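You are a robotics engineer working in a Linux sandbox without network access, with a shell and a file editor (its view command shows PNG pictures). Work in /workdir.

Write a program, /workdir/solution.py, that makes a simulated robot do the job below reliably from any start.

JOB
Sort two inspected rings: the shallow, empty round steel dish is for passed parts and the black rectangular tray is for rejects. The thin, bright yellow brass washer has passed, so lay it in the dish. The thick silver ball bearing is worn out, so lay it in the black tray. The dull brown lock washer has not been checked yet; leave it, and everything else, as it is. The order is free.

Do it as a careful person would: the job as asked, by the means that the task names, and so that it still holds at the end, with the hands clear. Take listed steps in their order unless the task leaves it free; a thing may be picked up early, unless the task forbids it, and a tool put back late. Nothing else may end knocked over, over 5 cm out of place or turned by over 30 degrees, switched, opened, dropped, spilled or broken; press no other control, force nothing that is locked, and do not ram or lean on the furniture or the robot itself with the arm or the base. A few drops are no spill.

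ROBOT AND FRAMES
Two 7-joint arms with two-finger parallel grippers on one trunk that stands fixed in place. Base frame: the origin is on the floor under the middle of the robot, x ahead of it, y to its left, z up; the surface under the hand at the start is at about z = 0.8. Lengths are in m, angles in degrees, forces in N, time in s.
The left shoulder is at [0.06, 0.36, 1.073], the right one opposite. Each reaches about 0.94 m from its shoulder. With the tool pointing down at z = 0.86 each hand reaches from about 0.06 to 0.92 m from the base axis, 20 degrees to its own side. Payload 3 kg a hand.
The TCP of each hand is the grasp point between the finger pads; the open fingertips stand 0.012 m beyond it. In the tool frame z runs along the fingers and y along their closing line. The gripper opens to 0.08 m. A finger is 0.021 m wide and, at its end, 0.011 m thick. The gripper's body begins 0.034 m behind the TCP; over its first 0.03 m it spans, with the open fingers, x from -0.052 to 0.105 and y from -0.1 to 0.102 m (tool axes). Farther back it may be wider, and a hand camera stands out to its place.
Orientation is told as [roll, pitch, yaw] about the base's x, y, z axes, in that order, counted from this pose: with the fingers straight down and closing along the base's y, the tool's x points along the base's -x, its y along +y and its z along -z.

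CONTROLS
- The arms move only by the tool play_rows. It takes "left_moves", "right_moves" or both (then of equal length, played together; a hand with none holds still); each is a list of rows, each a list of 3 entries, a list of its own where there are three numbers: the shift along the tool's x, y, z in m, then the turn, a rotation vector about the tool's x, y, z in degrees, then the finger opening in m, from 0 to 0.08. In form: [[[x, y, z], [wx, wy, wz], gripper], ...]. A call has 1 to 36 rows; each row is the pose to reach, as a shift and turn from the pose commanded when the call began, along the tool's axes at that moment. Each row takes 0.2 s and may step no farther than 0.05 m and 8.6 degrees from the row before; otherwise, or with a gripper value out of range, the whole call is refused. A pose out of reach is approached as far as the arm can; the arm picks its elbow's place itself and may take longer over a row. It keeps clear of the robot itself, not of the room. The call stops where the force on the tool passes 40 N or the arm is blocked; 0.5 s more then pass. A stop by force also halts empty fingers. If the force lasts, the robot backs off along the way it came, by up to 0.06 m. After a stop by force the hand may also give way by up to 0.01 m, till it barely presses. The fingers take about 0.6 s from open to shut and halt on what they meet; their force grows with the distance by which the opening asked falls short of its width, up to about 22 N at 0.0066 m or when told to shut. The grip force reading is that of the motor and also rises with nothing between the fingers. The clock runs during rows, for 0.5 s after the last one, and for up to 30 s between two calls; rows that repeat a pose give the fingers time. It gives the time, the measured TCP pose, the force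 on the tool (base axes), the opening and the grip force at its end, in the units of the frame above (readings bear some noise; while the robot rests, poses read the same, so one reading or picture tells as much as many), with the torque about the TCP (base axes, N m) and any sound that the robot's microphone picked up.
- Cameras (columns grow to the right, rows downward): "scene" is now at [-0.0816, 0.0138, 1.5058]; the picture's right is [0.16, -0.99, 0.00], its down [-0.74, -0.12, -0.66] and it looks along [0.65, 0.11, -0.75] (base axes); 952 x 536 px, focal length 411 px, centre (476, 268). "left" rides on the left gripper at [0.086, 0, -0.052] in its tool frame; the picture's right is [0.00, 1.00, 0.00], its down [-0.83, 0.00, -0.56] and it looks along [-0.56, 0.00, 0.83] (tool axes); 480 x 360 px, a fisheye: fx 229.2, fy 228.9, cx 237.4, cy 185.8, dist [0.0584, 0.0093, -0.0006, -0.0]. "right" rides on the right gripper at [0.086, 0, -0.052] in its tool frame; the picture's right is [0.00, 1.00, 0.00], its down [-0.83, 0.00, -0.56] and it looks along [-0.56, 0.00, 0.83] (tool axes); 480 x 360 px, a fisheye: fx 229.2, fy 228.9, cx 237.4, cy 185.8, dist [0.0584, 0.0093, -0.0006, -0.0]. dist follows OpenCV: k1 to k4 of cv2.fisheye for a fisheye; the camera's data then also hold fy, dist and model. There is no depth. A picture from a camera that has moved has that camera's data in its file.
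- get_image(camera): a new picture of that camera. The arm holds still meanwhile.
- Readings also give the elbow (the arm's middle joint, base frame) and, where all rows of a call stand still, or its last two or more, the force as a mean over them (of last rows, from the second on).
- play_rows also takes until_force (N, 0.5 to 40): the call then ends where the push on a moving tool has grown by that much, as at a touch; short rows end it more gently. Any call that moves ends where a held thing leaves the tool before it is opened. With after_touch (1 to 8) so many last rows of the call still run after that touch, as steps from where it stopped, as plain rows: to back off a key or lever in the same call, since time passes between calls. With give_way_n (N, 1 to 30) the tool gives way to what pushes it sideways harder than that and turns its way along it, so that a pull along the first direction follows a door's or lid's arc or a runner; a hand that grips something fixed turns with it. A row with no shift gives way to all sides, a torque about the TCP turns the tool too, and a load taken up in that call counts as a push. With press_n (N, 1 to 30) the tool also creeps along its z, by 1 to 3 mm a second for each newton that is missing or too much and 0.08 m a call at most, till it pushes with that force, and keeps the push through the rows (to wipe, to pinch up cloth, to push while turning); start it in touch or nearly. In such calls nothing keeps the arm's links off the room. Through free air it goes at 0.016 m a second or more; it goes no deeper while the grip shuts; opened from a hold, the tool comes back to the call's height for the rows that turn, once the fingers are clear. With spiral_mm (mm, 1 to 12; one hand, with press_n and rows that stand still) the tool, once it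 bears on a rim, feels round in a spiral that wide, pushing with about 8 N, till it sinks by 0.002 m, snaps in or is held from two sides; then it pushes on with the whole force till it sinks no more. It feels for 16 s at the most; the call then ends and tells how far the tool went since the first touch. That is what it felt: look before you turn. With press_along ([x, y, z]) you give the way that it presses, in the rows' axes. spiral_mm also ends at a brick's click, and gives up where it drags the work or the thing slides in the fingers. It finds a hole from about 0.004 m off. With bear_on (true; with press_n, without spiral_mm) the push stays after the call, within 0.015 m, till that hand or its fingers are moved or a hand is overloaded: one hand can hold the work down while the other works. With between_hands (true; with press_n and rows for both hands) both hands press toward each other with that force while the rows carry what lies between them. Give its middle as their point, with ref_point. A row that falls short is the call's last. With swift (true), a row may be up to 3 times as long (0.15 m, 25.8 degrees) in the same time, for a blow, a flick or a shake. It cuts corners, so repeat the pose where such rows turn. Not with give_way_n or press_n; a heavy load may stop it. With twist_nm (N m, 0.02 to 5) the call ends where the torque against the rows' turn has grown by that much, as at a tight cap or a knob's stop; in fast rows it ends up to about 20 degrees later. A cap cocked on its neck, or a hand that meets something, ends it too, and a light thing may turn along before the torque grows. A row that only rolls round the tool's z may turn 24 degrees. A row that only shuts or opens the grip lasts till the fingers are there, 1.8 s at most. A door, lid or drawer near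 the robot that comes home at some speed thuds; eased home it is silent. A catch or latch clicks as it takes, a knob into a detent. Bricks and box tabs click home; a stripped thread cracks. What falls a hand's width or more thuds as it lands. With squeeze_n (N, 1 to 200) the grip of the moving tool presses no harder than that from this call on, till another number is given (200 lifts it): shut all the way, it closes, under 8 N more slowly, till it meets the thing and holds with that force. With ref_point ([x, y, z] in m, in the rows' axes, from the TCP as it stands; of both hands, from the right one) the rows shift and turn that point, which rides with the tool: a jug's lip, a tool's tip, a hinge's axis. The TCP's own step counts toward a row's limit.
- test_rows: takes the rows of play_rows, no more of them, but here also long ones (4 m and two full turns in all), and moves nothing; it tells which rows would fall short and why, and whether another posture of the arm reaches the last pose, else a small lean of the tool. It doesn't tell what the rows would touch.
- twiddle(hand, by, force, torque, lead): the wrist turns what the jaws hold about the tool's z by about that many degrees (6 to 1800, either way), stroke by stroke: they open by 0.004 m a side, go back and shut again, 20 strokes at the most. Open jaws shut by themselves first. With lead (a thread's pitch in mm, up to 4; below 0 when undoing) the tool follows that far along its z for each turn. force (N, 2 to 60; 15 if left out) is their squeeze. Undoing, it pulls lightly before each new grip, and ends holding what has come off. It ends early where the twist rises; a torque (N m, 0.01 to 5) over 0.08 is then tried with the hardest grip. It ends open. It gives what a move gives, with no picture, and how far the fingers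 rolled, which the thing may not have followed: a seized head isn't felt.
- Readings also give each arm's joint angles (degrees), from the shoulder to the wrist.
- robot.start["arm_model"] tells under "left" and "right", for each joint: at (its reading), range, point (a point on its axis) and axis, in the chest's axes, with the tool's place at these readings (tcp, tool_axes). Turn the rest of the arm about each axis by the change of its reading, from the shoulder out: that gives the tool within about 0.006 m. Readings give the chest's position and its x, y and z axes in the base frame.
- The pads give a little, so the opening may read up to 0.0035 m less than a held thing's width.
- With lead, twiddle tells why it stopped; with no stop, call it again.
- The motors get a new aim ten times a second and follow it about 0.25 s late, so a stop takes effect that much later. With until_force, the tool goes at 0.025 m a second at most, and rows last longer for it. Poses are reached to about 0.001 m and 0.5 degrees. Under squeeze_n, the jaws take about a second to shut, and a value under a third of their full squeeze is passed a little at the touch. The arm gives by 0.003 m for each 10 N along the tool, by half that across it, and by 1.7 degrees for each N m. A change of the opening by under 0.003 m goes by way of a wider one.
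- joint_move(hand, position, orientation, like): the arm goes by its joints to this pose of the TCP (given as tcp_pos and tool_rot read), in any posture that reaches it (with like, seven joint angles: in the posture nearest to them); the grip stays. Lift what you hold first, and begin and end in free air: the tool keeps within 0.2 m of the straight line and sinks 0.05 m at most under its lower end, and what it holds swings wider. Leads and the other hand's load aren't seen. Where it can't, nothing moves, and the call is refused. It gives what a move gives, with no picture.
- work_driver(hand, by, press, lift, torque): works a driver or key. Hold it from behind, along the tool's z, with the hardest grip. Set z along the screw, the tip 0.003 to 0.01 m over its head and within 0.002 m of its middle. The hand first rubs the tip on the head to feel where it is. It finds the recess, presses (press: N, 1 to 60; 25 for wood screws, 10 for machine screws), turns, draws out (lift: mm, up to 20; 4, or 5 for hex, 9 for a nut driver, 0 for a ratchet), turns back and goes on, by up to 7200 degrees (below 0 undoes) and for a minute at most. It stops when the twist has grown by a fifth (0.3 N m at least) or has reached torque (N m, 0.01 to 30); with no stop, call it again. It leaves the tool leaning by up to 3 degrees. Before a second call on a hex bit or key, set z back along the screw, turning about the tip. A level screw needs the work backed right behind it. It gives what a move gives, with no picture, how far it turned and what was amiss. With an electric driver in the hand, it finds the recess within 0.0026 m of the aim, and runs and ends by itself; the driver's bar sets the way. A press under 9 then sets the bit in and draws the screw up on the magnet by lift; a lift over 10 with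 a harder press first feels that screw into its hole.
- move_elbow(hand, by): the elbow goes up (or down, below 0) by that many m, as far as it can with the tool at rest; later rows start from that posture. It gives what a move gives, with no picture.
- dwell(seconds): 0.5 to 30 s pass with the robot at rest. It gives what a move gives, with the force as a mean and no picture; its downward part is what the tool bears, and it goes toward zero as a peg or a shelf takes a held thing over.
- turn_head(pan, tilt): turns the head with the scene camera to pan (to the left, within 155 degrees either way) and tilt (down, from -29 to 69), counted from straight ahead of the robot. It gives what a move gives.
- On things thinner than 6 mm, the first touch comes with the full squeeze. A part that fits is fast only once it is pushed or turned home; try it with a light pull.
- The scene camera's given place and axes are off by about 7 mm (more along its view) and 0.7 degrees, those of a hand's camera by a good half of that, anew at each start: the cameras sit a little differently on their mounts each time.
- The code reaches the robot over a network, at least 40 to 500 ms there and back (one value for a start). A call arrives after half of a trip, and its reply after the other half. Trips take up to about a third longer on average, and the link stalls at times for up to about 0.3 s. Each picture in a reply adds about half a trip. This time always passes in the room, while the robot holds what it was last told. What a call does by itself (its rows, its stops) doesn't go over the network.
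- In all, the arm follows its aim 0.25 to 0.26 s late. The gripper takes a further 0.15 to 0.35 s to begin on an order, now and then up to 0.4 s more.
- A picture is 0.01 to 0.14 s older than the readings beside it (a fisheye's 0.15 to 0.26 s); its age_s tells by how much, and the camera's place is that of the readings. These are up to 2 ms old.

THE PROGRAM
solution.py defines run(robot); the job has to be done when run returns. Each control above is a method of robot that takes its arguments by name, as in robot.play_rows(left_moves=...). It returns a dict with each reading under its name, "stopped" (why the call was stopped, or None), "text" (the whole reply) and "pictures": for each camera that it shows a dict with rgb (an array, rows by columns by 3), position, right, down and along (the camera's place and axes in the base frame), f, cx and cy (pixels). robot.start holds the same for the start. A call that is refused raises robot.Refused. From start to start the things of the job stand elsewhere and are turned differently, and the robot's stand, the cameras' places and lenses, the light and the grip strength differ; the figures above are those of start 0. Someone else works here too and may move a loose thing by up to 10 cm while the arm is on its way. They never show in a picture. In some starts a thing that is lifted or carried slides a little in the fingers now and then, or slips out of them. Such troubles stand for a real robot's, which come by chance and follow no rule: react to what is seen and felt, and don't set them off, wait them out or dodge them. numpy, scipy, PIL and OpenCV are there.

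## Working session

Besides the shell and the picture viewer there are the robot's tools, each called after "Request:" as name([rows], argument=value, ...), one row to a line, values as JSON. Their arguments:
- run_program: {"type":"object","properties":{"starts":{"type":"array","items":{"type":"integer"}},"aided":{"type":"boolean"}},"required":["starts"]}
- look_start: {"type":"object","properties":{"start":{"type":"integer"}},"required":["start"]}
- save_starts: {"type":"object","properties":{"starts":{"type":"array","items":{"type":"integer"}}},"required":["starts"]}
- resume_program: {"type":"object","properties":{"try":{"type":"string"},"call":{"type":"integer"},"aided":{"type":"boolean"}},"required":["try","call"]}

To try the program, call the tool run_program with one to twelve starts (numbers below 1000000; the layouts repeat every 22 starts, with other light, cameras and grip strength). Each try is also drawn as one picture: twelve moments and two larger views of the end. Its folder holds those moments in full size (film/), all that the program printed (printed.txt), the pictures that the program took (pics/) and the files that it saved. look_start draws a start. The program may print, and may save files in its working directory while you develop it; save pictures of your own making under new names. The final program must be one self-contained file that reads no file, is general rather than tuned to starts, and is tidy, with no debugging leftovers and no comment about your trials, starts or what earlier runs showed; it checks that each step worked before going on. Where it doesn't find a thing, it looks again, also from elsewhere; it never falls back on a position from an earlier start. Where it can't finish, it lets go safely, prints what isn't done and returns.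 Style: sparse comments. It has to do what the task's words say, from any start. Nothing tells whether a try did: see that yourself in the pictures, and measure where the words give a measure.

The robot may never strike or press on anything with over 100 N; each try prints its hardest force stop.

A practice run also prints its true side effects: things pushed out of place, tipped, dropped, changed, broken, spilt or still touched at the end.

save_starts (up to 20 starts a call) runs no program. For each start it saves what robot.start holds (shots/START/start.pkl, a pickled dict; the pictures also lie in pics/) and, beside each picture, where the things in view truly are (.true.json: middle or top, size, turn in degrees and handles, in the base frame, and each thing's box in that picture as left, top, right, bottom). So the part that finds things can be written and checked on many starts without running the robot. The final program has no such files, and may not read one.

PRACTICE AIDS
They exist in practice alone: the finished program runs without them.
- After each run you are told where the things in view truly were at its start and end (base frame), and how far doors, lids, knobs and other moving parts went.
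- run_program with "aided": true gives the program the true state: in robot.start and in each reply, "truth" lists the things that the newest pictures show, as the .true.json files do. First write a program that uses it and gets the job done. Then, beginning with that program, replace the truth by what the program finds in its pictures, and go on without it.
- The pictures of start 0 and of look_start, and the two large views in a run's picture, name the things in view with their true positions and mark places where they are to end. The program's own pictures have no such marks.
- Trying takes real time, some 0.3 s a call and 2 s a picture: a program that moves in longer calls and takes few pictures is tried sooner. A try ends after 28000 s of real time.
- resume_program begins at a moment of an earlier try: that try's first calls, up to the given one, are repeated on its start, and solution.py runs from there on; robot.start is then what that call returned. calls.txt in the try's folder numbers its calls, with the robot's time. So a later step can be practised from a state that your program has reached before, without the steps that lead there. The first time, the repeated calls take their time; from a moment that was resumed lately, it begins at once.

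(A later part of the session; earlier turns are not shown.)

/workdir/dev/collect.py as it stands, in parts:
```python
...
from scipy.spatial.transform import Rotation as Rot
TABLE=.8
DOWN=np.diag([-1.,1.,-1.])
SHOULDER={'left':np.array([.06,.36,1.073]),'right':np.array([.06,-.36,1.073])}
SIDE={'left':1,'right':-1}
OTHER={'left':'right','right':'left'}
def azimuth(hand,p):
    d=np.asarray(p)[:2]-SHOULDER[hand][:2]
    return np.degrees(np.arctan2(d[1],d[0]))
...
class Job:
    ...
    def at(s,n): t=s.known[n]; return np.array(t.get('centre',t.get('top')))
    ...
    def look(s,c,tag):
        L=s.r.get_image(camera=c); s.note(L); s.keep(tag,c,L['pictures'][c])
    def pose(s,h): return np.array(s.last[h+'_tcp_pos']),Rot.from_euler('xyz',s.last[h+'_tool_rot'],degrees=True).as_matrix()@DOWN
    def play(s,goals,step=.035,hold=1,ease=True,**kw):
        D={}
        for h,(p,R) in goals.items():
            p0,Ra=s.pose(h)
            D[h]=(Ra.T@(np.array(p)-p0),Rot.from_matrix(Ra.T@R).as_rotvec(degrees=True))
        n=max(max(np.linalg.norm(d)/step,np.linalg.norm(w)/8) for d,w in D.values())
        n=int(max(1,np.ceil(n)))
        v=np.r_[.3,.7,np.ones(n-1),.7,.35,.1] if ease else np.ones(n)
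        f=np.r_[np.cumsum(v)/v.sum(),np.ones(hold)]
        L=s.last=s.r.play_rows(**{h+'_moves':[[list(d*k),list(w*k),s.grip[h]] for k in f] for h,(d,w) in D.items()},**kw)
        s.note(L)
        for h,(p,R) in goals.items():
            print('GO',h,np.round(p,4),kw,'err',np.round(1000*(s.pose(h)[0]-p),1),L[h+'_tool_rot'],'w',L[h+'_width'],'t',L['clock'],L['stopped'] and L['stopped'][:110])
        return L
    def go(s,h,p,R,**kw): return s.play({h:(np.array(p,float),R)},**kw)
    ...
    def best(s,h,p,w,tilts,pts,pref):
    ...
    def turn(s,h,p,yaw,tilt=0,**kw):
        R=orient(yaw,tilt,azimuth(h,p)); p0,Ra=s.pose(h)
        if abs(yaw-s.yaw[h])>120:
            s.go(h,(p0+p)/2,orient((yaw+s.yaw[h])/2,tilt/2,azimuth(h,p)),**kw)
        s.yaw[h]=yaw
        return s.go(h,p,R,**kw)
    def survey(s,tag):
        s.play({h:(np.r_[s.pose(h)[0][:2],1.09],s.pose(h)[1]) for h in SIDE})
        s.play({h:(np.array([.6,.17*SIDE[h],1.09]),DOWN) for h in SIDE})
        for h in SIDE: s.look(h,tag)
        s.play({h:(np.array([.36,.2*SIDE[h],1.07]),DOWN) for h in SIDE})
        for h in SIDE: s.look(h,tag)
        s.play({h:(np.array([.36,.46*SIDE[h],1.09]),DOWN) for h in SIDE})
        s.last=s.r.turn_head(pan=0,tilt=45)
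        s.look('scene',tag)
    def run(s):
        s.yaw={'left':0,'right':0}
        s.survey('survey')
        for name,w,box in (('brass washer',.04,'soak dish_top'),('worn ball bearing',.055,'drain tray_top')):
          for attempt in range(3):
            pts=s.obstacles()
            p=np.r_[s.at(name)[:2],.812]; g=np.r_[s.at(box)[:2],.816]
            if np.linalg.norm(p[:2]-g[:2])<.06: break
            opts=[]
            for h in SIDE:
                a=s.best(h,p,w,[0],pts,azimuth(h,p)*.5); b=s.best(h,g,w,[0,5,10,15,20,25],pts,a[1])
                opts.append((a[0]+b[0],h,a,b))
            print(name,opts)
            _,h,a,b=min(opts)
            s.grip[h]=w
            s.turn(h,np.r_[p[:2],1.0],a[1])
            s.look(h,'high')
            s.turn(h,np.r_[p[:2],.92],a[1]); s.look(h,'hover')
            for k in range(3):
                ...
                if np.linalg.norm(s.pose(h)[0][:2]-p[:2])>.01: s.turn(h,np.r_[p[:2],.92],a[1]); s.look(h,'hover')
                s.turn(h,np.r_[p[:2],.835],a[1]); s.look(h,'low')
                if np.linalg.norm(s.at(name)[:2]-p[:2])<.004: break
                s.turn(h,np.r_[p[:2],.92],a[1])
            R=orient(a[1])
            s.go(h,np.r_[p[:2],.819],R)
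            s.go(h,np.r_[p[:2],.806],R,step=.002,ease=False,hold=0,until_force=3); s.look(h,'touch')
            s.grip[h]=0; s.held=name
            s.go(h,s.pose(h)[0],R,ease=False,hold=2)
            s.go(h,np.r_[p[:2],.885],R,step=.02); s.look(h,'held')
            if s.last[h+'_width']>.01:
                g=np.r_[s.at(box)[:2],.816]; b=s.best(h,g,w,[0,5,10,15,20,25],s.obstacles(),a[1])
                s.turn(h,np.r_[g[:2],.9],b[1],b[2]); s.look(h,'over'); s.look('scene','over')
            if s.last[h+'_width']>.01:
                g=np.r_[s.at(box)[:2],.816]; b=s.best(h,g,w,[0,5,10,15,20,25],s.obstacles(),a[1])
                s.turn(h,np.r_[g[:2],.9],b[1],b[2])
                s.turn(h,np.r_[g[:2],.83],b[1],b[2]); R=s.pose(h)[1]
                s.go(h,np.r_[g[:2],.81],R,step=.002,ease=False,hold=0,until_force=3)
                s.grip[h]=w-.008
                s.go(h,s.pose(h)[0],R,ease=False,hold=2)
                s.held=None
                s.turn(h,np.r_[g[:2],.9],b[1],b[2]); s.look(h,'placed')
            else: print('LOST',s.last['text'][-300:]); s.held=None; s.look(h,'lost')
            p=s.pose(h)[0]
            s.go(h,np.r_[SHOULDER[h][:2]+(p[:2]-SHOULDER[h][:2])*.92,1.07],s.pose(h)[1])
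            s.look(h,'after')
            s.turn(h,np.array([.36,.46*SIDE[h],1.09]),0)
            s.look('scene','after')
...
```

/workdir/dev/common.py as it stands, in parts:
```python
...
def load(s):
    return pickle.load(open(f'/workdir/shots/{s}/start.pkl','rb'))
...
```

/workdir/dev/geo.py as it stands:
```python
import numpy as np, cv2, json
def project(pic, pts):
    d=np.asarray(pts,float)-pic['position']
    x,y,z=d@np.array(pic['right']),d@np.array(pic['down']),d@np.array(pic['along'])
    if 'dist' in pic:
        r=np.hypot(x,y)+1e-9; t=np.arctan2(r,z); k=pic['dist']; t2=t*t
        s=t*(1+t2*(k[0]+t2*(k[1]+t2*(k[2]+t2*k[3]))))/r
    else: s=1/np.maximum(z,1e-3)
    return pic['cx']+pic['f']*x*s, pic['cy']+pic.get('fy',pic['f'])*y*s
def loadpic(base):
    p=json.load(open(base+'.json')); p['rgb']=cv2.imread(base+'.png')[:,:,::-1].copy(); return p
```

Request:
run_program(starts=[0,3,5,7], aided=true)

```text
start 0: the program ran to its end; ended at 139 s after 82 calls; force stops 1, the hardest at 40 N; side effects: none; picture: runs/005_start0/film.png
truly, at the start (base frame, m): brass washer middle [0.251, -0.158, 0.801], turned 70.0 degrees; soak dish top [0.537, -0.14, 0.804], turned 168.0 degrees; worn ball bearing middle [0.728, 0.052, 0.804], turned -20.0 degrees; drain tray top [0.59, 0.267, 0.804], turned -90.0 degrees; clean steel dish middle [0.537, -0.14, 0.818], turned 168.0 degrees; cardboard scrap middle [0.568, -0.335, 0.802]; drain tray middle [0.59, 0.267, 0.825], turned -90.0 degrees; long flange bolt middle [0.559, 0.206, 0.808], turned -9.0 degrees; front sprocket middle [0.635, 0.224, 0.807], turned -88.0 degrees; long flange bolt middle [0.643, 0.278, 0.808], turned 41.0 degrees; long flange bolt middle [0.541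, 0.336, 0.808], turned -66.0 degrees; long flange bolt middle [0.478, 0.216, 0.808], turned 6.0 degrees; left carton flap middle [0.808, -0.337, 1.017], turned to -0.0 degrees (shut 0.0, open 190.0); rusty nut middle [0.719, 0.218, 0.81], turned -88.0 degrees; right carton flap middle [0.769, -0.487, 1.017], turned to -0.0 degrees (shut 0.0, open 190.0); parts carton middle [0.789, -0.412, 0.907], turned 166.0 degrees
truly, at the end (base frame, m): brass washer middle [0.536, -0.139, 0.805], turned 42.0 degrees; soak dish top [0.537, -0.14, 0.804], turned 168.0 degrees; worn ball bearing middle [0.59, 0.267, 0.808], turned -48.0 degrees; drain tray top [0.59, 0.267, 0.804], turned -90.0 degrees; shop rag middle [0.358, 0.608, 0.801]; long flange bolt middle [0.541, 0.336, 0.808], turned -66.0 degrees; cardboard scrap middle [0.568, -0.335, 0.802]; long flange bolt middle [0.478, 0.216, 0.808], turned 6.0 degrees; drain tray middle [0.59, 0.267, 0.825], turned -90.0 degrees; worn ball bearing inner race middle [0.59, 0.267, 0.808], turned to 0.0 degrees (shut 0.0, open 360.0); right carton flap middle [0.769, -0.487, 1.017], turned to -0.0 degrees (shut 0.0, open 190.0); foil seal middle [0.672, 0.459, 0.801]; long flange bolt middle [0.559, 0.206, 0.808], turned -9.0 degrees; long flange bolt middle [0.643, 0.277, 0.808], turned 41.0 degrees
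truly, parts that move: left carton flap turns from 0 (shut) to 190 (open) degrees: -0 at the start, -0 to -0 on the way, -0 at the end; right carton flap turns from 0 (shut) to 190 (open) degrees: -0 at the start, -0 to -0 on the way, -0 at the end; worn ball bearing inner race turns from 0 (shut) to 360 (open) degrees: 0 at the start, 0 to 0 on the way, 0 at the end
 0.8159] {} err [-1.  0.  0.] [0.0, 0.1, -31.2] w 0.0316 t 83.2 None
GO left [ 0.537 -0.14   0.9  ] {} err [ 0.   0.2 -0.1] [0.0, -0.1, -31.2] w 0.0316 t 85.5 None
GO left [ 0.4988 -0.0998  1.07  ] {} err [-1.  -0.3  1.1] [0.0, -0.1, -31.2] w 0.0316 t 88.8 None
GO left [0.36 0.46 1.09] {} err [ 2.1  1.6 -1.6] [-0.2, -0.3, -0.3] w 0.0316 t 94.2 None
worn ball bearing [(np.float64(208.5151553334498), 'left', (np.float64(208.47533799243425), np.float64(-54.75337992441179), 0, np.float64(0.007000000000000069)), (np.float64(0.03981734101556214), np.float64(-54.9524666294896), 0, np.float64(0.0188410359259468))), (np.float64(37.54100239564602), 'right', (np.float64(12.16648936589541), np.float64(76.6648936589541), 0, np.float64(0.018285824441327928)), (np.float64(25.37451302975061), np.float64(49.792328510201045), 10, np.float64(0.013890403986213782)))]
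GO right [0.728 0.052 1.   ] {} err [ 0.3 -0.4 -0.7] [0.0, 0.2, 76.6] w 0.0548 t 100.3 None
GO right [0.728 0.052 0.92 ] {} err [-0.7 -0.4  0.2] [0.2, -0.2, 76.6] w 0.0548 t 103.1 None
GO right [0.728 0.052 0.835] {} err [0.7 1.1 0.5] [-0.4, 0.2, 76.6] w 0.0548 t 105.7 None
GO right [0.728 0.052 0.819] {} err [-0.1 -1.   0.6] [0.2, -0.2, 76.5] w 0.0548 t 108.0 None
GO right [0.728 0.052 0.806] {'until_force': 3} err [0.2 0.5 6. ] [0.2, -0.2, 77.0] w 0.0548 t 109.8 stopped in row 6 (right hand): the force on the tool changed by as much as was asked; the commanded pose now l
GO right [0.7282 0.0525 0.812 ] {} err [-0.2  0.2  0. ] [0.0, 0.3, 76.5] w 0.0307 t 112.0 None
GO right [0.728 0.052 0.885] {} err [ 0.4 -0.5  0.5] [0.1, -0.3, 76.5] w 0.0307 t 114.5 None
GO right [0.59  0.267 0.9  ] {} err [-0.6 -0.6 -2.2] [-0.3, -9.9, 50.0] w 0.0307 t 118.3 None
GO right [0.59  0.267 0.9  ] {} err [-0.3  0.6  0.1] [0.1, -10.2, 50.0] w 0.0307 t 121.0 None
GO right [0.59  0.267 0.83 ] {} err [-0.4 -1.   0. ] [0.0, -10.2, 49.5] w 0.0307 t 123.4 None
GO right [0.59  0.267 0.81 ] {'until_force': 3} err [-0.5 -0.2  8.6] [0.0, -10.1, 49.5] w 0.0307 t 125.9 stopped in row 9 (right hand): the force on the tool changed by as much as was asked; the commanded pose now l
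GO right [0.5895 0.2668 0.8186] {} err [0.  0.  0.1] [0.0, -10.1, 49.5] w 0.0469 t 127.2 None
GO right [0.59  0.267 0.9  ] {} err [ 1.2 -0.2  0.1] [-0.3, -9.9, 50.1] w 0.047 t 129.5 None
GO right [0.5487 0.2167 1.07  ] {} err [-2.1 -0.1 -0.3] [-0.3, -9.9, 50.1] w 0.047 t 132.8 None
GO right [ 0.36 -0.46  1.09] {} err [ 1.3  0.3 -1.9] [-0.1, 0.1, 0.1] w 0.047 t 139.0 None

start 3: the program crashed; ended at 36 s after 28 calls; force stops 0; side effects: brass washer is still touched; picture: runs/005_start3/film.png
truly, at the start (base frame, m): brass washer middle [0.751, -0.041, 0.801], turned 46.0 degrees; soak dish top [0.884, -0.085, 0.804], turned -24.0 degrees; worn ball bearing middle [0.582, -0.168, 0.804], turned -49.0 degrees; drain tray top [0.74, 0.267, 0.804], turned -90.0 degrees; long flange bolt middle [0.628, 0.216, 0.808], turned 6.0 degrees; worn ball bearing inner race middle [0.582, -0.168, 0.804], turned to 0.0 degrees (shut 0.0, open 360.0); long flange bolt middle [0.709, 0.206, 0.808], turned -9.0 degrees; long flange bolt middle [0.691, 0.336, 0.808], turned -66.0 degrees; drain tray middle [0.74, 0.267, 0.825], turned -90.0 degrees; front sprocket middle [0.785, 0.224, 0.807], turned -88.0 degrees; lock washer middle [0.75, 0.05, 0.801], turned -90.0 degrees; cardboard scrap middle [0.718, -0.335, 0.802]; long flange bolt middle [0.793, 0.278, 0.808], turned 41.0 degrees; rusty nut middle [0.869, 0.218, 0.81], turned -88.0 degrees
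truly, at the end (base frame, m): brass washer middle [0.808, -0.063, 0.88], turned 52.0 degrees; soak dish top [0.884, -0.085, 0.804], turned -24.0 degrees; worn ball bearing middle [0.582, -0.168, 0.804], turned -49.0 degrees; drain tray top [0.74, 0.267, 0.804], turned -90.0 degrees; clean steel dish middle [0.884, -0.085, 0.818], turned -24.0 degrees; lock washer middle [0.75, 0.05, 0.801], turned -90.0 degrees; worn ball bearing inner race middle [0.582, -0.168, 0.804], turned to 0.0 degrees (shut 0.0, open 360.0); long flange bolt middle [0.709, 0.206, 0.808], turned -9.0 degrees; rusty nut middle [0.869, 0.218, 0.81], turned -88.0 degrees; front sprocket middle [0.785, 0.224, 0.807], turned -88.0 degrees; cardboard scrap middle [0.718, -0.335, 0.802]; gear-shift spindle middle [1.108, -0.005, 0.847], turned -130.0 degrees; left carton flap middle [0.958, -0.337, 1.017], turned to -0.0 degrees (shut 0.0, open 190.0); long flange bolt middle [0.628, 0.216, 0.808], turned 6.0 degrees; wash basin middle [1.146, -0.005, 0.846], turned -90.0 degrees; drain tray middle [0.74, 0.267, 0.825], turned -90.0 degrees
truly, parts that move: worn ball bearing inner race turns from 0 (shut) to 360 (open) degrees: 0 at the start, 0 to 0 on the way, 0 at the end; left carton flap turns from 0 (shut) to 190 (open) degrees: -0 at the start, -0 to -0 on the way, -0 at the end
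 'left', (1000000000.0, 0, 0, 0), (1000000000.0, 0, 0, 0)), (np.float64(1000000000.5219601), 'right', (np.float64(0.5219601490509895), np.float64(9.780398509490105), 0, np.float64(0.01457082150509979)), (1000000000.0, 0, 0, 0))]
GO right [ 0.751 -0.041  1.   ] {} err [-1.8 -1.   0.9] [-0.2, 0.1, 9.8] w 0.04 t 18.5 None
GO right [ 0.751 -0.041  0.92 ] {} err [ 0.5 -0.3 -1.2] [0.3, 0.0, 9.7] w 0.04 t 21.0 None
GO right [ 0.751 -0.041  0.835] {} err [0.6 0.7 1. ] [-0.1, -0.1, 9.8] w 0.04 t 23.5 None
GO right [ 0.751 -0.041  0.819] {} err [ 0.1 -0.4  1.5] [-0.1, -0.1, 9.8] w 0.04 t 25.6 None
GO right [ 0.751 -0.041  0.806] {'until_force': 3} err [ 0.  -0.2  6.2] [-0.1, -0.1, 9.8] w 0.04 t 27.5 stopped in row 6 (right hand): the force on the tool changed by as much as was asked; the commanded pose now l
GO right [ 0.751  -0.0412  0.8122] {} err [-0.1  0.   0. ] [-0.1, -0.1, 9.8] w 0.0172 t 29.0 None
GO right [ 0.751 -0.041  0.885] {} err [ 0.3 -0.1  0.7] [0.0, 0.4, 9.8] w 0.0172 t 31.4 None
GO right [ 0.884 -0.085  0.9  ] {} err [-74.3  23.2  -9.2] [0.5, 0.2, 5.4] w 0.0172 t 33.4 None
GO right [ 0.884 -0.085  0.9  ] {} err [-74.5  23.1  -8.1] [0.5, 0.2, 5.4] w 0.0172 t 35.0 None
GO right [ 0.884 -0.085  0.83 ] {} err [-73.8  21.8  60.7] [0.5, 0.2, 5.4] w 0.0172 t 35.8 None
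Traceback (most recent call last):
  File "solution.py", line 151, in run
    try: j.run()
         ~~~~~^^
  File "solution.py", line 138, in run
    s.go(h,np.r_[g[:2],.81],R,step=.002,ease=False,hold=0,until_force=3)
    ~~~~^^^^^^^^^^^^^^^^^^^^^^^^^^^^^^^^^^^^^^^^^^^^^^^^^^^^^^^^^^^^^^^^
  File "solution.py", line 62, in go
    def go(s,h,p,R,**kw): return s.play({h:(np.array(p,float),R)},**kw)
                                 ~~~~~~^^^^^^^^^^^^^^^^^^^^^^^^^^^^^^^^
  File "solution.py", line 57, in play
    L=s.last=s.r.play_rows(**{h+'_moves':[[list(d*k),list(w*k),s.grip[h]] for k in f] for h,(d,w) in D.items()},**kw)
             ~~~~~~~~~~~~~^^^^^^^^^^^^^^^^^^^^^^^^^^^^^^^^^^^^^^^^^^^^^^^^^^^^^^^^^^^^^^^^^^^^^^^^^^^^^^^^^^^^^^^^^^^
Refused: the rows must be a list of 1 to 36 entries

start 5: the program ran to its end; ended at 118 s after 77 calls; force stops 0; side effects: none; picture: runs/005_start5/film.png
truly, at the start (base frame, m): brass washer middle [0.592, -0.335, 0.801], turned 62.0 degrees; soak dish top [0.777, -0.171, 0.804], turned 110.0 degrees; worn ball bearing middle [0.615, -0.227, 0.804], turned 28.0 degrees; drain tray top [0.618, 0.131, 0.804], turned 84.0 degrees; cardboard scrap middle [0.668, -0.435, 0.802]; long flange bolt middle [0.564, 0.126, 0.808], turned -145.0 degrees; rusty nut middle [0.494, 0.194, 0.81], turned 86.0 degrees; worn ball bearing inner race middle [0.615, -0.227, 0.804], turned to 0.0 degrees (shut 0.0, open 360.0); left carton flap middle [0.908, -0.437, 1.017], turned to -0.0 degrees (shut 0.0, open 190.0); front sprocket middle [0.577, 0.179, 0.807], turned 86.0 degrees; drain tray middle [0.618, 0.131, 0.825], turned 84.0 degrees; right carton flap middle [0.869, -0.587, 1.017], turned to -0.0 degrees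 (shut 0.0, open 190.0); long flange bolt middle [0.659, 0.057, 0.808], turned 108.0 degrees; long flange bolt middle [0.655, 0.189, 0.808], turned 165.0 degrees; parts carton middle [0.889, -0.512, 0.907], turned 166.0 degrees; clean steel dish middle [0.777, -0.171, 0.818], turned 110.0 degrees
truly, at the end (base frame, m): brass washer middle [0.778, -0.172, 0.805], turned 52.0 degrees; soak dish top [0.777, -0.172, 0.804], turned 110.0 degrees; worn ball bearing middle [0.618, 0.131, 0.808], turned -90.0 degrees; drain tray top [0.618, 0.131, 0.804], turned 84.0 degrees; shop rag middle [0.458, 0.508, 0.801]; bronze bush middle [0.49, 0.75, 0.837], slid to 0.0 (shut 0.0, open 0.012); rusty nut middle [0.494, 0.194, 0.81], turned 86.0 degrees; sprocket hub middle [0.49, 0.75, 0.82], turned -90.0 degrees; cardboard scrap middle [0.668, -0.435, 0.802]
truly, parts that move: worn ball bearing inner race turns from 0 (shut) to 360 (open) degrees: 0 at the start, 0 to 0 on the way, 0 at the end; left carton flap turns from 0 (shut) to 190 (open) degrees: -0 at the start, -0 to -0 on the way, -0 at the end; right carton flap turns from 0 (shut) to 190 (open) degrees: -0 at the start, -0 to -0 on the way, -0 at the end; bronze bush slides from 0 (shut) to 12 (open) mm: 0 at the start, 0 to 0 on the way, 0 at the end
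.0]
chest position: [-0.0001, 0.0, 1.0729]
chest axes: [[1.0, 0.0, 0.0], [0.0, 1.0, 0.0], [0.0, 0.0, 1.0]]
head pan, tilt: [0.1, 45.0]
stopped in row 9 (right hand): the held thing left the tool; the commanded pose is now the measured one
GO right [ 0.5709 -0.2377  1.07  ] {} err [ 0.6 -0.4  0.1] [0.1, 0.1, 13.4] w 0.0004 t 73.0 None
GO right [ 0.36 -0.46  1.09] {} err [-0.9  0.2 -0.3] [0.0, -0.2, 0.1] w 0.0004 t 76.7 None
worn ball bearing [(np.float64(1000000001.4625931), 'left', (1000000000.0, 0, 0, 0), (np.float64(1.46259307058777), np.float64(-7.31296535293885), 0, np.float64(0.011357461519144643))), (np.float64(3.8891439455497747), 'right', (np.float64(1.3799485396019366), np.float64(13.799485396019366), 0, np.float64(0.02654260868633006)), (np.float64(2.509195405947838), np.float64(26.345462425758555), 0, np.float64(0.012311774698289831)))]
GO right [ 0.63 -0.22  1.  ] {} err [ 0.8 -0.9 -1.1] [0.3, 0.2, 13.8] w 0.055 t 81.2 None
GO right [ 0.63 -0.22  0.92] {} err [-0.4 -0.6  0.4] [-0.3, -0.1, 13.8] w 0.055 t 83.7 None
GO right [ 0.63  -0.22   0.835] {} err [-0.4 -0.2 -0.4] [0.1, 0.0, 13.8] w 0.055 t 86.2 None
GO right [ 0.63  -0.22   0.819] {} err [-0.2  0.9  0.8] [0.1, 0.0, 13.8] w 0.055 t 88.3 None
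GO right [ 0.63  -0.22   0.806] {'until_force': 3} err [0.7 0.  6.1] [0.1, 0.0, 13.8] w 0.055 t 90.0 stopped in row 5 (right hand): the force on the tool changed by as much as was asked; the commanded pose now l
GO right [ 0.6307 -0.22    0.8121] {} err [-0.2  0.2  0.1] [-0.3, 0.1, 13.9] w 0.0303 t 91.9 None
GO right [ 0.63  -0.22   0.885] {} err [-0.4  0.5  0.1] [0.0, 0.0, 13.6] w 0.0303 t 94.4 None
GO right [0.618 0.131 0.9  ] {} err [ 0.8 -0.8  0.2] [0.1, -0.1, 26.2] w 0.0303 t 98.6 None
GO right [0.618 0.131 0.9  ] {} err [-0.5  0.3  0.3] [0.1, -0.1, 26.2] w 0.0303 t 101.1 None
GO right [0.618 0.131 0.83 ] {} err [ 0.3 -0.7 -0.7] [0.1, 0.0, 26.7] w 0.0303 t 103.4 None
GO right [0.618 0.131 0.81 ] {'until_force': 3} err [-0.2  0.2  6.2] [-0.4, 0.2, 26.7] w 0.0303 t 105.8 stopped in row 9 (right hand): the force on the tool changed by as much as was asked; the commanded pose now l
GO right [0.6178 0.1312 0.8162] {} err [-0.1  0.   0. ] [0.1, -0.1, 26.7] w 0.0474 t 107.0 None
GO right [0.618 0.131 0.9  ] {} err [ 0.  -0.5 -0.5] [0.3, 0.1, 26.3] w 0.0474 t 109.3 None
GO right [0.5734 0.0913 1.07  ] {} err [-0.2  0.   0.3] [0.3, 0.1, 26.3] w 0.0474 t 112.3 None
GO right [ 0.36 -0.46  1.09] {} err [-0.4  0.8  0.9] [-0.2, -0.1, 0.1] w 0.0474 t 117.6 None

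start 7: the program ran to its end; ended at 116 s after 65 calls; force stops 0; side effects: none; picture: runs/005_start7/film.png
truly, at the start (base frame, m): brass washer middle [0.38, -0.025, 0.801], turned 21.0 degrees; soak dish top [0.761, -0.15, 0.804], turned 139.0 degrees; worn ball bearing middle [0.734, 0.005, 0.804], turned 114.0 degrees; drain tray top [0.64, 0.217, 0.804], turned -90.0 degrees; cardboard scrap middle [0.618, -0.385, 0.802]; drain tray middle [0.64, 0.217, 0.825], turned -90.0 degrees; long flange bolt middle [0.693, 0.228, 0.808], turned 41.0 degrees; long flange bolt middle [0.591, 0.286, 0.808], turned -66.0 degrees; front sprocket middle [0.685, 0.174, 0.807], turned -88.0 degrees; long flange bolt middle [0.609, 0.156, 0.808], turned -9.0 degrees; clean steel dish middle [0.761, -0.15, 0.818], turned 139.0 degrees; long flange bolt middle [0.528, 0.166, 0.808], turned 6.0 degrees; rusty nut middle [0.769, 0.168, 0.81], turned -88.0 degrees; left carton flap middle [0.858, -0.387, 1.017], turned to -0.0 degrees (shut 0.0, open 190.0); lock washer middle [0.65, 0.0, 0.801], turned -90.0 degrees; foil seal middle [0.722, 0.41, 0.801]
truly, at the end (base frame, m): brass washer middle [0.761, -0.15, 0.805], turned 0.0 degrees; soak dish top [0.761, -0.149, 0.804], turned 139.0 degrees; worn ball bearing middle [0.64, 0.217, 0.808], turned 78.0 degrees; drain tray top [0.64, 0.218, 0.804], turned -90.0 degrees; shop rag middle [0.408, 0.558, 0.801]; cardboard scrap middle [0.618, -0.385, 0.802]; long flange bolt middle [0.591, 0.286, 0.808], turned -66.0 degrees; bronze bush middle [0.44, 0.8, 0.837], slid to 0.0 (shut 0.0, open 0.012); long flange bolt middle [0.528, 0.166, 0.808], turned 6.0 degrees; sprocket hub middle [0.44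, 0.8, 0.82], turned -90.0 degrees
truly, parts that move: left carton flap turns from 0 (shut) to 190 (open) degrees: -0 at the start, -0 to -0 on the way, -0 at the end; worn ball bearing inner race turns from 0 (shut) to 360 (open) degrees: 0 at the start, -0.5 to 0 on the way, -0.5 at the end; bronze bush slides from 0 (shut) to 12 (open) mm: 0 at the start, 0 to 0 on the way, 0 at the end; right carton flap turns from 0 (shut) to 190 (open) degrees: -0 at the start, -0 to -0 on the way, -0 at the end
ght [ 0.761 -0.15   0.9  ] {} err [-0.7  0.5 -0.3] [-0.2, 0.2, 46.7] w 0.0322 t 61.0 None
GO right [ 0.7043 -0.1663  1.07  ] {} err [ 0.8 -0.3  0.1] [-0.2, 0.2, 46.7] w 0.0322 t 64.5 None
GO right [ 0.36 -0.46  1.09] {} err [-0.3  0.3 -0.2] [0.3, 0.4, 0.2] w 0.0322 t 69.3 None
worn ball bearing [(np.float64(211.99242308544993), 'left', (np.float64(211.77760558179466), np.float64(-72.7760558180227), 0, np.float64(0.007000000000000076)), (np.float64(0.21481750365526298), np.float64(-73.85014333629901), 0, np.float64(0.012996594509227659))), (np.float64(37.56094790780983), 'right', (np.float64(11.843745127821943), np.float64(73.43745127821943), 0, np.float64(0.014086123315939125)), (np.float64(25.717202779987886), np.float64(44.85143737828), 10, np.float64(0.016420612246343707)))]
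GO right [0.734 0.005 1.   ] {} err [ 2.7 -2.5  0.5] [-0.4, 0.0, 73.1] w 0.0556 t 75.5 None
GO right [0.734 0.005 0.92 ] {} err [0.  0.3 0.9] [0.1, 0.2, 73.6] w 0.0556 t 78.4 None
GO right [0.734 0.005 0.835] {} err [-0.6  0.1 -0.5] [0.3, -0.3, 73.6] w 0.0556 t 81.3 None
GO right [0.734 0.005 0.819] {} err [ 0.  -0.1  0.7] [-0.2, 0.1, 73.2] w 0.0556 t 83.8 None
GO right [0.734 0.005 0.806] {'until_force': 3} err [0.9 0.  5.9] [-0.1, 0.1, 73.3] w 0.0556 t 85.8 stopped in row 6 (right hand): the force on the tool changed by as much as was asked; the commanded pose now l
GO right [0.7349 0.005  0.8119] {} err [-1.  -0.1  0.1] [0.0, -0.3, 73.2] w 0.0307 t 87.7 None
GO right [0.734 0.005 0.885] {} err [ 0.4  0.2 -0.2] [0.2, 0.2, 73.8] w 0.0307 t 90.4 None
GO right [0.64  0.217 0.9  ] {} err [1.3 0.1 0.2] [0.0, -10.3, 44.9] w 0.0306 t 94.2 None
GO right [0.64  0.217 0.9  ] {} err [-0.8  0.3 -0.3] [-0.4, -9.9, 45.0] w 0.0306 t 97.3 None
GO right [0.64  0.217 0.83 ] {} err [-0.7 -0.2  0.1] [0.4, -9.8, 44.4] w 0.0306 t 99.5 None
GO right [0.64  0.217 0.81 ] {'until_force': 3} err [-0.1 -0.3  9.8] [0.3, -9.8, 44.4] w 0.0306 t 101.9 stopped in row 8 (right hand): the force on the tool changed by as much as was asked; the commanded pose now l
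MOVED front sprocket [0.685, 0.174, 0.807] [0.688, 0.171, 0.807] 0 -87.0 t 103.3
GO right [0.6399 0.2167 0.8198] {} err [ 0.1 -0.1  0.1] [0.3, -9.8, 44.4] w 0.0476 t 103.3 None
GO right [0.64  0.217 0.9  ] {} err [-0.3  0.9  0.3] [0.0, -10.3, 44.9] w 0.0476 t 105.7 None
GO right [0.5933 0.1717 1.07  ] {} err [ 0.5 -0.6 -0.2] [0.0, -10.3, 44.9] w 0.0476 t 109.2 None
GO right [ 0.36 -0.46  1.09] {} err [ 2.2 -0.5  2.4] [-0.3, 0.3, 0.3] w 0.0476 t 115.5 None
```

```bash
cd /workdir/runs; sed -e 's/np.float64//g' 005_start0/printed.txt | grep -v -E '^(left_|right_|chest|head|clock)' | cut -c1-220 | sed -n '7,42p'; echo; grep -n -E 'MOVED|held thing' 005_start5/printed.txt | cut -c1-200
```

```text
GO left [0.36 0.46 1.09] {} err [0.1 0.2 0.3] [0.0, 0.0, 0.0] w 0.0801 t 12.6 None
GO right [ 0.36 -0.46  1.09] {} err [ 0.7 -0.7  0.8] [0.0, 0.0, 0.0] w 0.0801 t 12.6 None
brass washer [((2.293738901399006), 'left', ((0.9759764655564823), (-39.75976465556482), 0, (0.11908510135253553)), ((1.3177624358425235), (-46.34857683477744), 0, (0.013999999999999985))), ((1000000001.0480192), 'right'
GO left [ 0.251 -0.158  1.   ] {} err [-1.1  0.   1.1] [0.2, 0.1, -39.6] w 0.0399 t 20.1 None
GO left [ 0.251 -0.158  0.92 ] {} err [-0.1  0.6 -1.2] [-0.1, -0.1, -40.0] w 0.0399 t 22.8 None
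MOVED brass washer [0.251, -0.158, 0.801] [0.294, -0.2, 0.801] 0 46.0 t 25.4
GO left [ 0.251 -0.158  0.835] {} err [ 0.7 -0.2  0.8] [-0.1, 0.0, -39.5] w 0.0399 t 25.4 None
GO left [ 0.251 -0.158  0.92 ] {} err [ 0.2  0.2 -0.4] [-0.1, -0.1, -40.0] w 0.0399 t 28.1 None
GO left [ 0.294 -0.2    0.92 ] {} err [-0.4  0.2 -0.5] [0.0, 0.2, -37.2] w 0.0399 t 30.2 None
GO left [ 0.294 -0.2    0.835] {} err [ 0.8 -1.2  0.4] [0.0, 0.2, -37.2] w 0.0399 t 32.9 None
GO left [ 0.294 -0.2    0.819] {} err [-0.3  0.9 -0.4] [0.3, -0.2, -37.7] w 0.0399 t 35.1 None
GO left [ 0.294 -0.2    0.806] {'until_force': 3} err [-0.8 -0.4  6. ] [0.0, -0.4, -37.1] w 0.0399 t 37.0 stopped in row 6 (left hand): the force on the tool changed by as much as was asked; the commanded pose now li
GO left [ 0.2932 -0.2004  0.812 ] {} err [1.5 1.3 0. ] [0.1, 0.5, -37.5] w 0.0258 t 38.6 stopped in row 3 (left hand): the force on the tool passed its limit at 40 N (the readings are from after the 
GO left [ 0.294 -0.2    0.885] {} err [ 0.5 -1.   1.1] [0.0, 0.1, -37.6] w 0.0 t 41.1 None
LOST  154.5, -10.7, 70.0, -8.6]
left joints allow a turn about the tool's z of: [270.0, -90.0]
stops so far: 1, the hardest at 40 N
GO left [ 0.2757 -0.1561  1.07  ] {} err [-0.8  1.5 -0.1] [0.0, 0.0, -37.5] w 0.0 t 44.7 None
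GO left [0.36 0.46 1.09] {} err [-0.7  1.  -2.3] [-0.3, 0.0, -0.1] w 0.0 t 50.3 None
brass washer [((1.874700278369815), 'left', ((0.7148052151084343), (-37.14805215108434), 0, (0.07269837525169437)), ((1.1598950632613807), (-31.34857683477744), 0, (0.013999999999999985))), ((1000000001.0480192), 'right'
GO left [ 0.296 -0.2    1.   ] {} err [ 2.2 -0.1 -1.6] [0.2, 0.3, -37.2] w 0.0399 t 56.8 None
GO left [ 0.296 -0.2    0.92 ] {} err [ 0.2 -0.2 -0.7] [-0.2, 0.0, -37.1] w 0.0399 t 59.5 None
GO left [ 0.296 -0.2    0.835] {} err [-0.1  0.2  0.6] [0.2, -0.2, -37.0] w 0.0399 t 62.1 None
GO left [ 0.296 -0.2    0.819] {} err [ 0.4 -0.7 -0.6] [-0.1, 0.3, -37.1] w 0.0399 t 64.3 None
GO left [ 0.296 -0.2    0.806] {'until_force': 3} err [ 0.5 -0.8  6.1] [0.2, -0.1, -37.1] w 0.0399 t 66.3 stopped in row 6 (left hand): the force on the tool changed by as much as was asked; the commanded pose now li
GO left [ 0.2965 -0.2008  0.8121] {} err [-0.6  0.2  0.2] [-0.3, -0.1, -37.2] w 0.0175 t 67.9 None
GO left [ 0.296 -0.2    0.885] {} err [ 1.   0.3 -0.2] [0.0, 0.0, -37.1] w 0.0175 t 70.4 None
GO left [ 0.537 -0.14   0.9  ] {} err [-0.9  0.1 -0.8] [0.1, 0.1, -31.7] w 0.0175 t 74.2 None
GO left [ 0.537 -0.14   0.9  ] {} err [ 0.1 -0.8  1.5] [0.0, 0.1, -31.2] w 0.0175 t 77.0 None
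GO left [ 0.537 -0.14   0.83 ] {} err [ 0.2 -0.2 -0.7] [0.1, 0.1, -31.2] w 0.0175 t 79.3 None
GO left [ 0.537 -0.14   0.81 ] {'until_force': 3} err [1.  0.1 5.9] [0.0, 0.1, -31.2] w 0.0175 t 81.9 stopped in row 10 (left hand): the force on the tool changed by as much as was asked; the commanded pose now l
GO left [ 0.538  -0.1399  0.8159] {} err [-1.  0.  0.] [0.0, 0.1, -31.2] w 0.0316 t 83.2 None
GO left [ 0.537 -0.14   0.9  ] {} err [ 0.   0.2 -0.1] [0.0, -0.1, -31.2] w 0.0316 t 85.5 None
GO left [ 0.4988 -0.0998  1.07  ] {} err [-1.  -0.3  1.1] [0.0, -0.1, -31.2] w 0.0316 t 88.8 None
GO left [0.36 0.46 1.09] {} err [ 2.1  1.6 -1.6] [-0.2, -0.3, -0.3] w 0.0316 t 94.2 None
worn ball bearing [((208.5151553334498), 'left', ((208.47533799243425), (-54.75337992441179), 0, (0.007000000000000069)), ((0.03981734101556214), (-54.9524666294896), 0, (0.0188410359259468))), ((37.54100239564602), 'rig

32:GO right [ 0.615 -0.227  0.885] {} err [ 0.3 -0.1  0. ] [0.1, 0.1, 13.4] w 0.0004 t 69.7 stopped in row 9 (right hand): the held thing left the tool; the commanded pose is now the measured one
38:stopped in row 9 (right hand): the held thing left the tool; the commanded pose is now the measured one
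```

View /workdir/runs/005_start0/film.png

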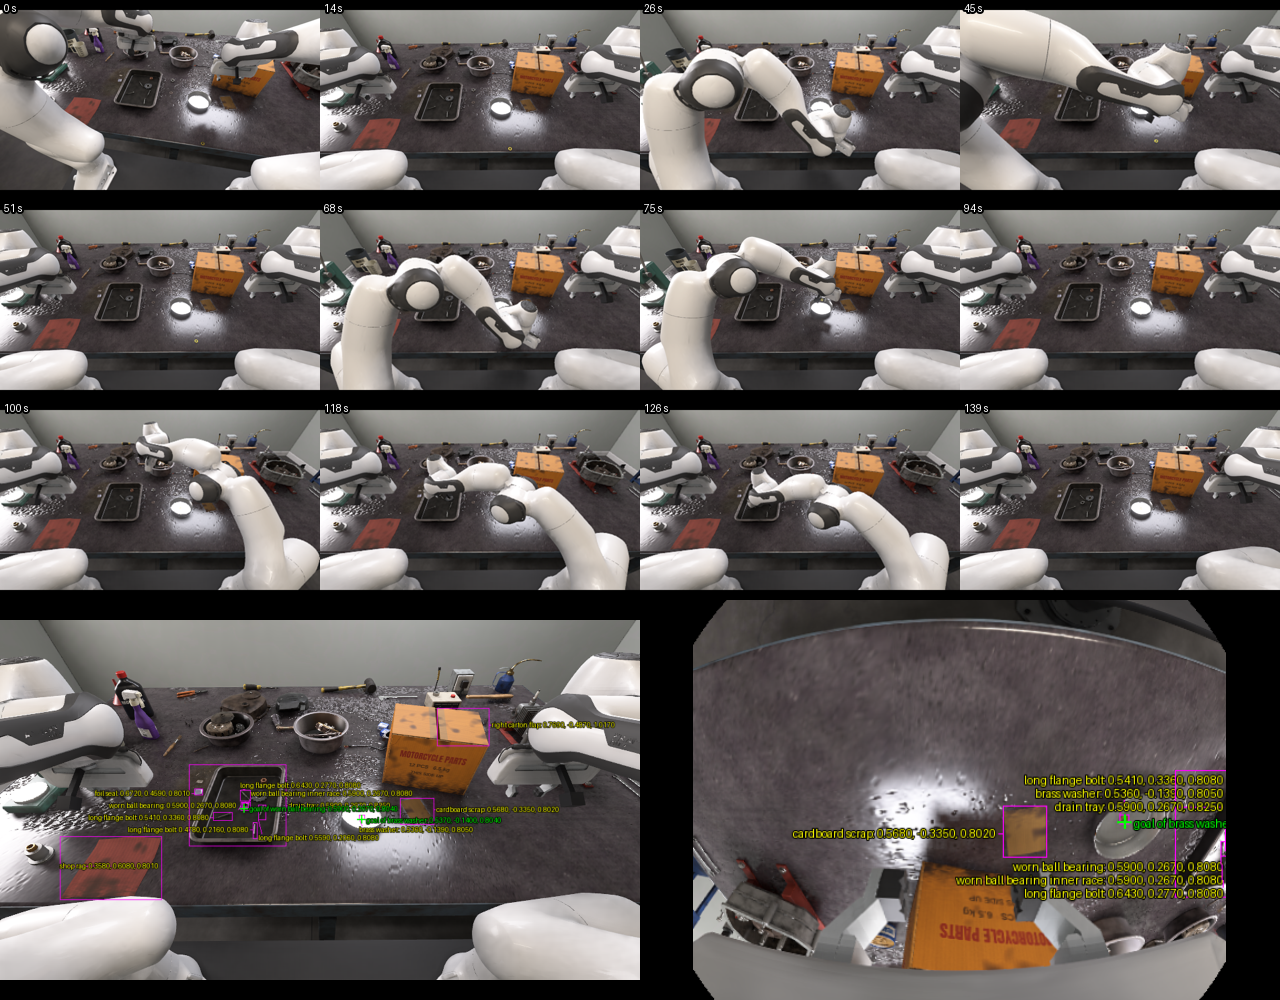

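```bash
cd /workdir/dev; cat >> geo.py <<'E'
import pickle
def loadlog(path):
    L=pickle.load(open(path+'/log.pkl','rb'))
    for e in L: e['pic']['rgb']=cv2.imdecode(np.frombuffer(e['pic'].pop('png'),'u1'),1)
    return L
def tile(ims,n):
    ims=list(ims)
    while len(ims)%n: ims.append(ims[0]*0)
    return np.vstack([np.hstack(ims[i:i+n]) for i in range(0,len(ims),n)])
def label(im,t):
    im=np.ascontiguousarray(im); cv2.putText(im,t,(3,14),0,.45,(0,255,0),1); return im
E
python3 - <<'E'
from geo import *
L=loadlog('../runs/005_start0')
ims=[label(e['pic']['rgb'][:,:,::-1],f"{i} {e['tag']} {e['cam']}") for i,e in enumerate(L) if e['cam']!='scene' and e['tag'] not in('start','high','after')]
print(len(ims))
cv2.imwrite('h.png',tile(ims[:4]+ims[4:9:2]+ims[8:9]+ims[13:21],4))
E
```

```text
23
```

View /workdir/dev/h.png

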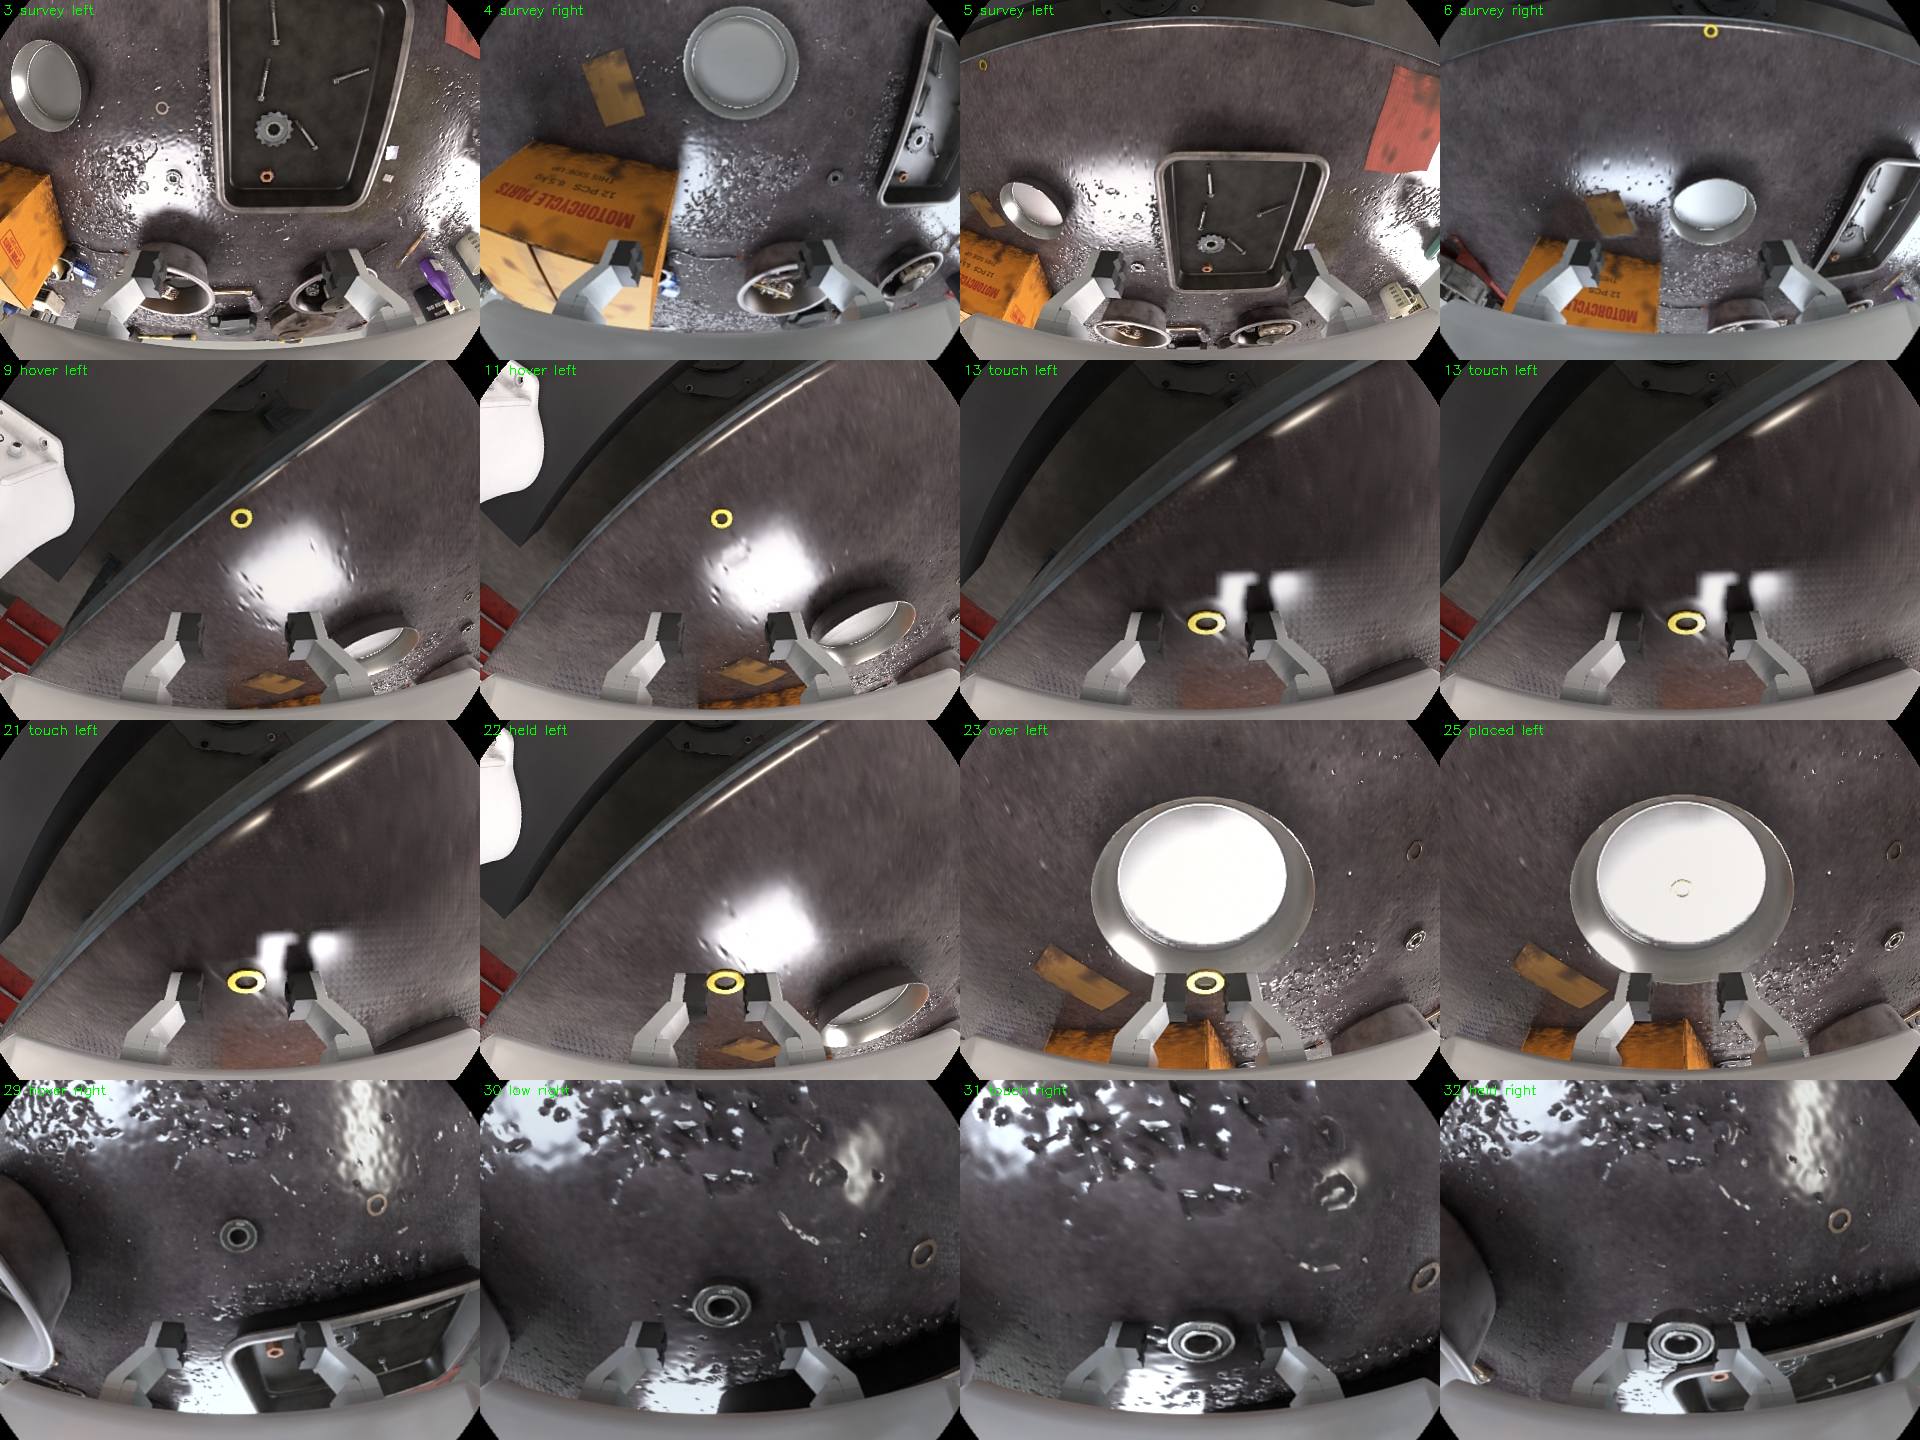

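```bash
cd /workdir; python3 - <<'E'
s=open('dev/collect.py').read()
s=s.replace("TABLE=.8\n","TABLE=.8\nimport builtins\n_f=open('out.txt','w')\ndef print(*a):\n    builtins.print(*a,file=_f,flush=True)\n    if a[0] in('MOVED',): builtins.print(*a)\n")
s=s.replace("[0,5,10,15,20,25]","[0,5,10,15,20,25,30]")
s=s.replace("g=np.r_[s.at(box)[:2],.816]; b=s.best","g=s.spot(h,box); b=s.best")
s=s.replace("b=s.best(h,g,w,[0,5,10,15,20,25,30],pts,a[1])","b=s.best(h,s.spot(h,box),w,[0,5,10,15,20,25,30],pts,a[1])")
s=s.replace("    def run(s):","""    def spot(s,h,box):
        g=s.at(box)[:2]; d=g-SHOULDER[h][:2]; n=np.linalg.norm(d)
        return np.r_[g-d/n*np.clip(n-.79,0,.025),.816]
    def run(s):""")
s=s.replace("s.go(h,s.pose(h)[0],R,ease=False,hold=2)","s.go(h,*s.pose(h),ease=False,hold=2)")
s=s.replace("s.turn(h,np.r_[g[:2],.9],b[1],b[2]); s.look(h,'placed')","s.turn(h,np.r_[g[:2],.845],b[1],b[2]); s.look(h,'placedlow'); s.turn(h,np.r_[g[:2],.91],b[1],b[2]); s.look(h,'placed')")
s=s.replace("                s.turn(h,np.r_[g[:2],.9],b[1],b[2])\n                s.turn(h,np.r_[g[:2],.83]","                s.turn(h,np.r_[g[:2],.83]")
s=s.replace("np.r_[g[:2],.83],b[1],b[2]); R=s.pose(h)[1]","np.r_[g[:2],.83],b[1],b[2]); R=s.pose(h)[1]; assert s.pose(h)[0][2]<.85")
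s=s.replace("s.play({h:(np.array([.36,.2*SIDE[h],1.07]),DOWN) for h in SIDE})","s.play({h:(np.array([.34,.17*SIDE[h],1.07]),DOWN) for h in SIDE})")
s=s.replace("print('GO',h,","print('GO',h,L[h+'_force'],")
open('dev/collect.py','w').write(s)
E
cp dev/collect.py solution.py
```

```text
(no output)
```

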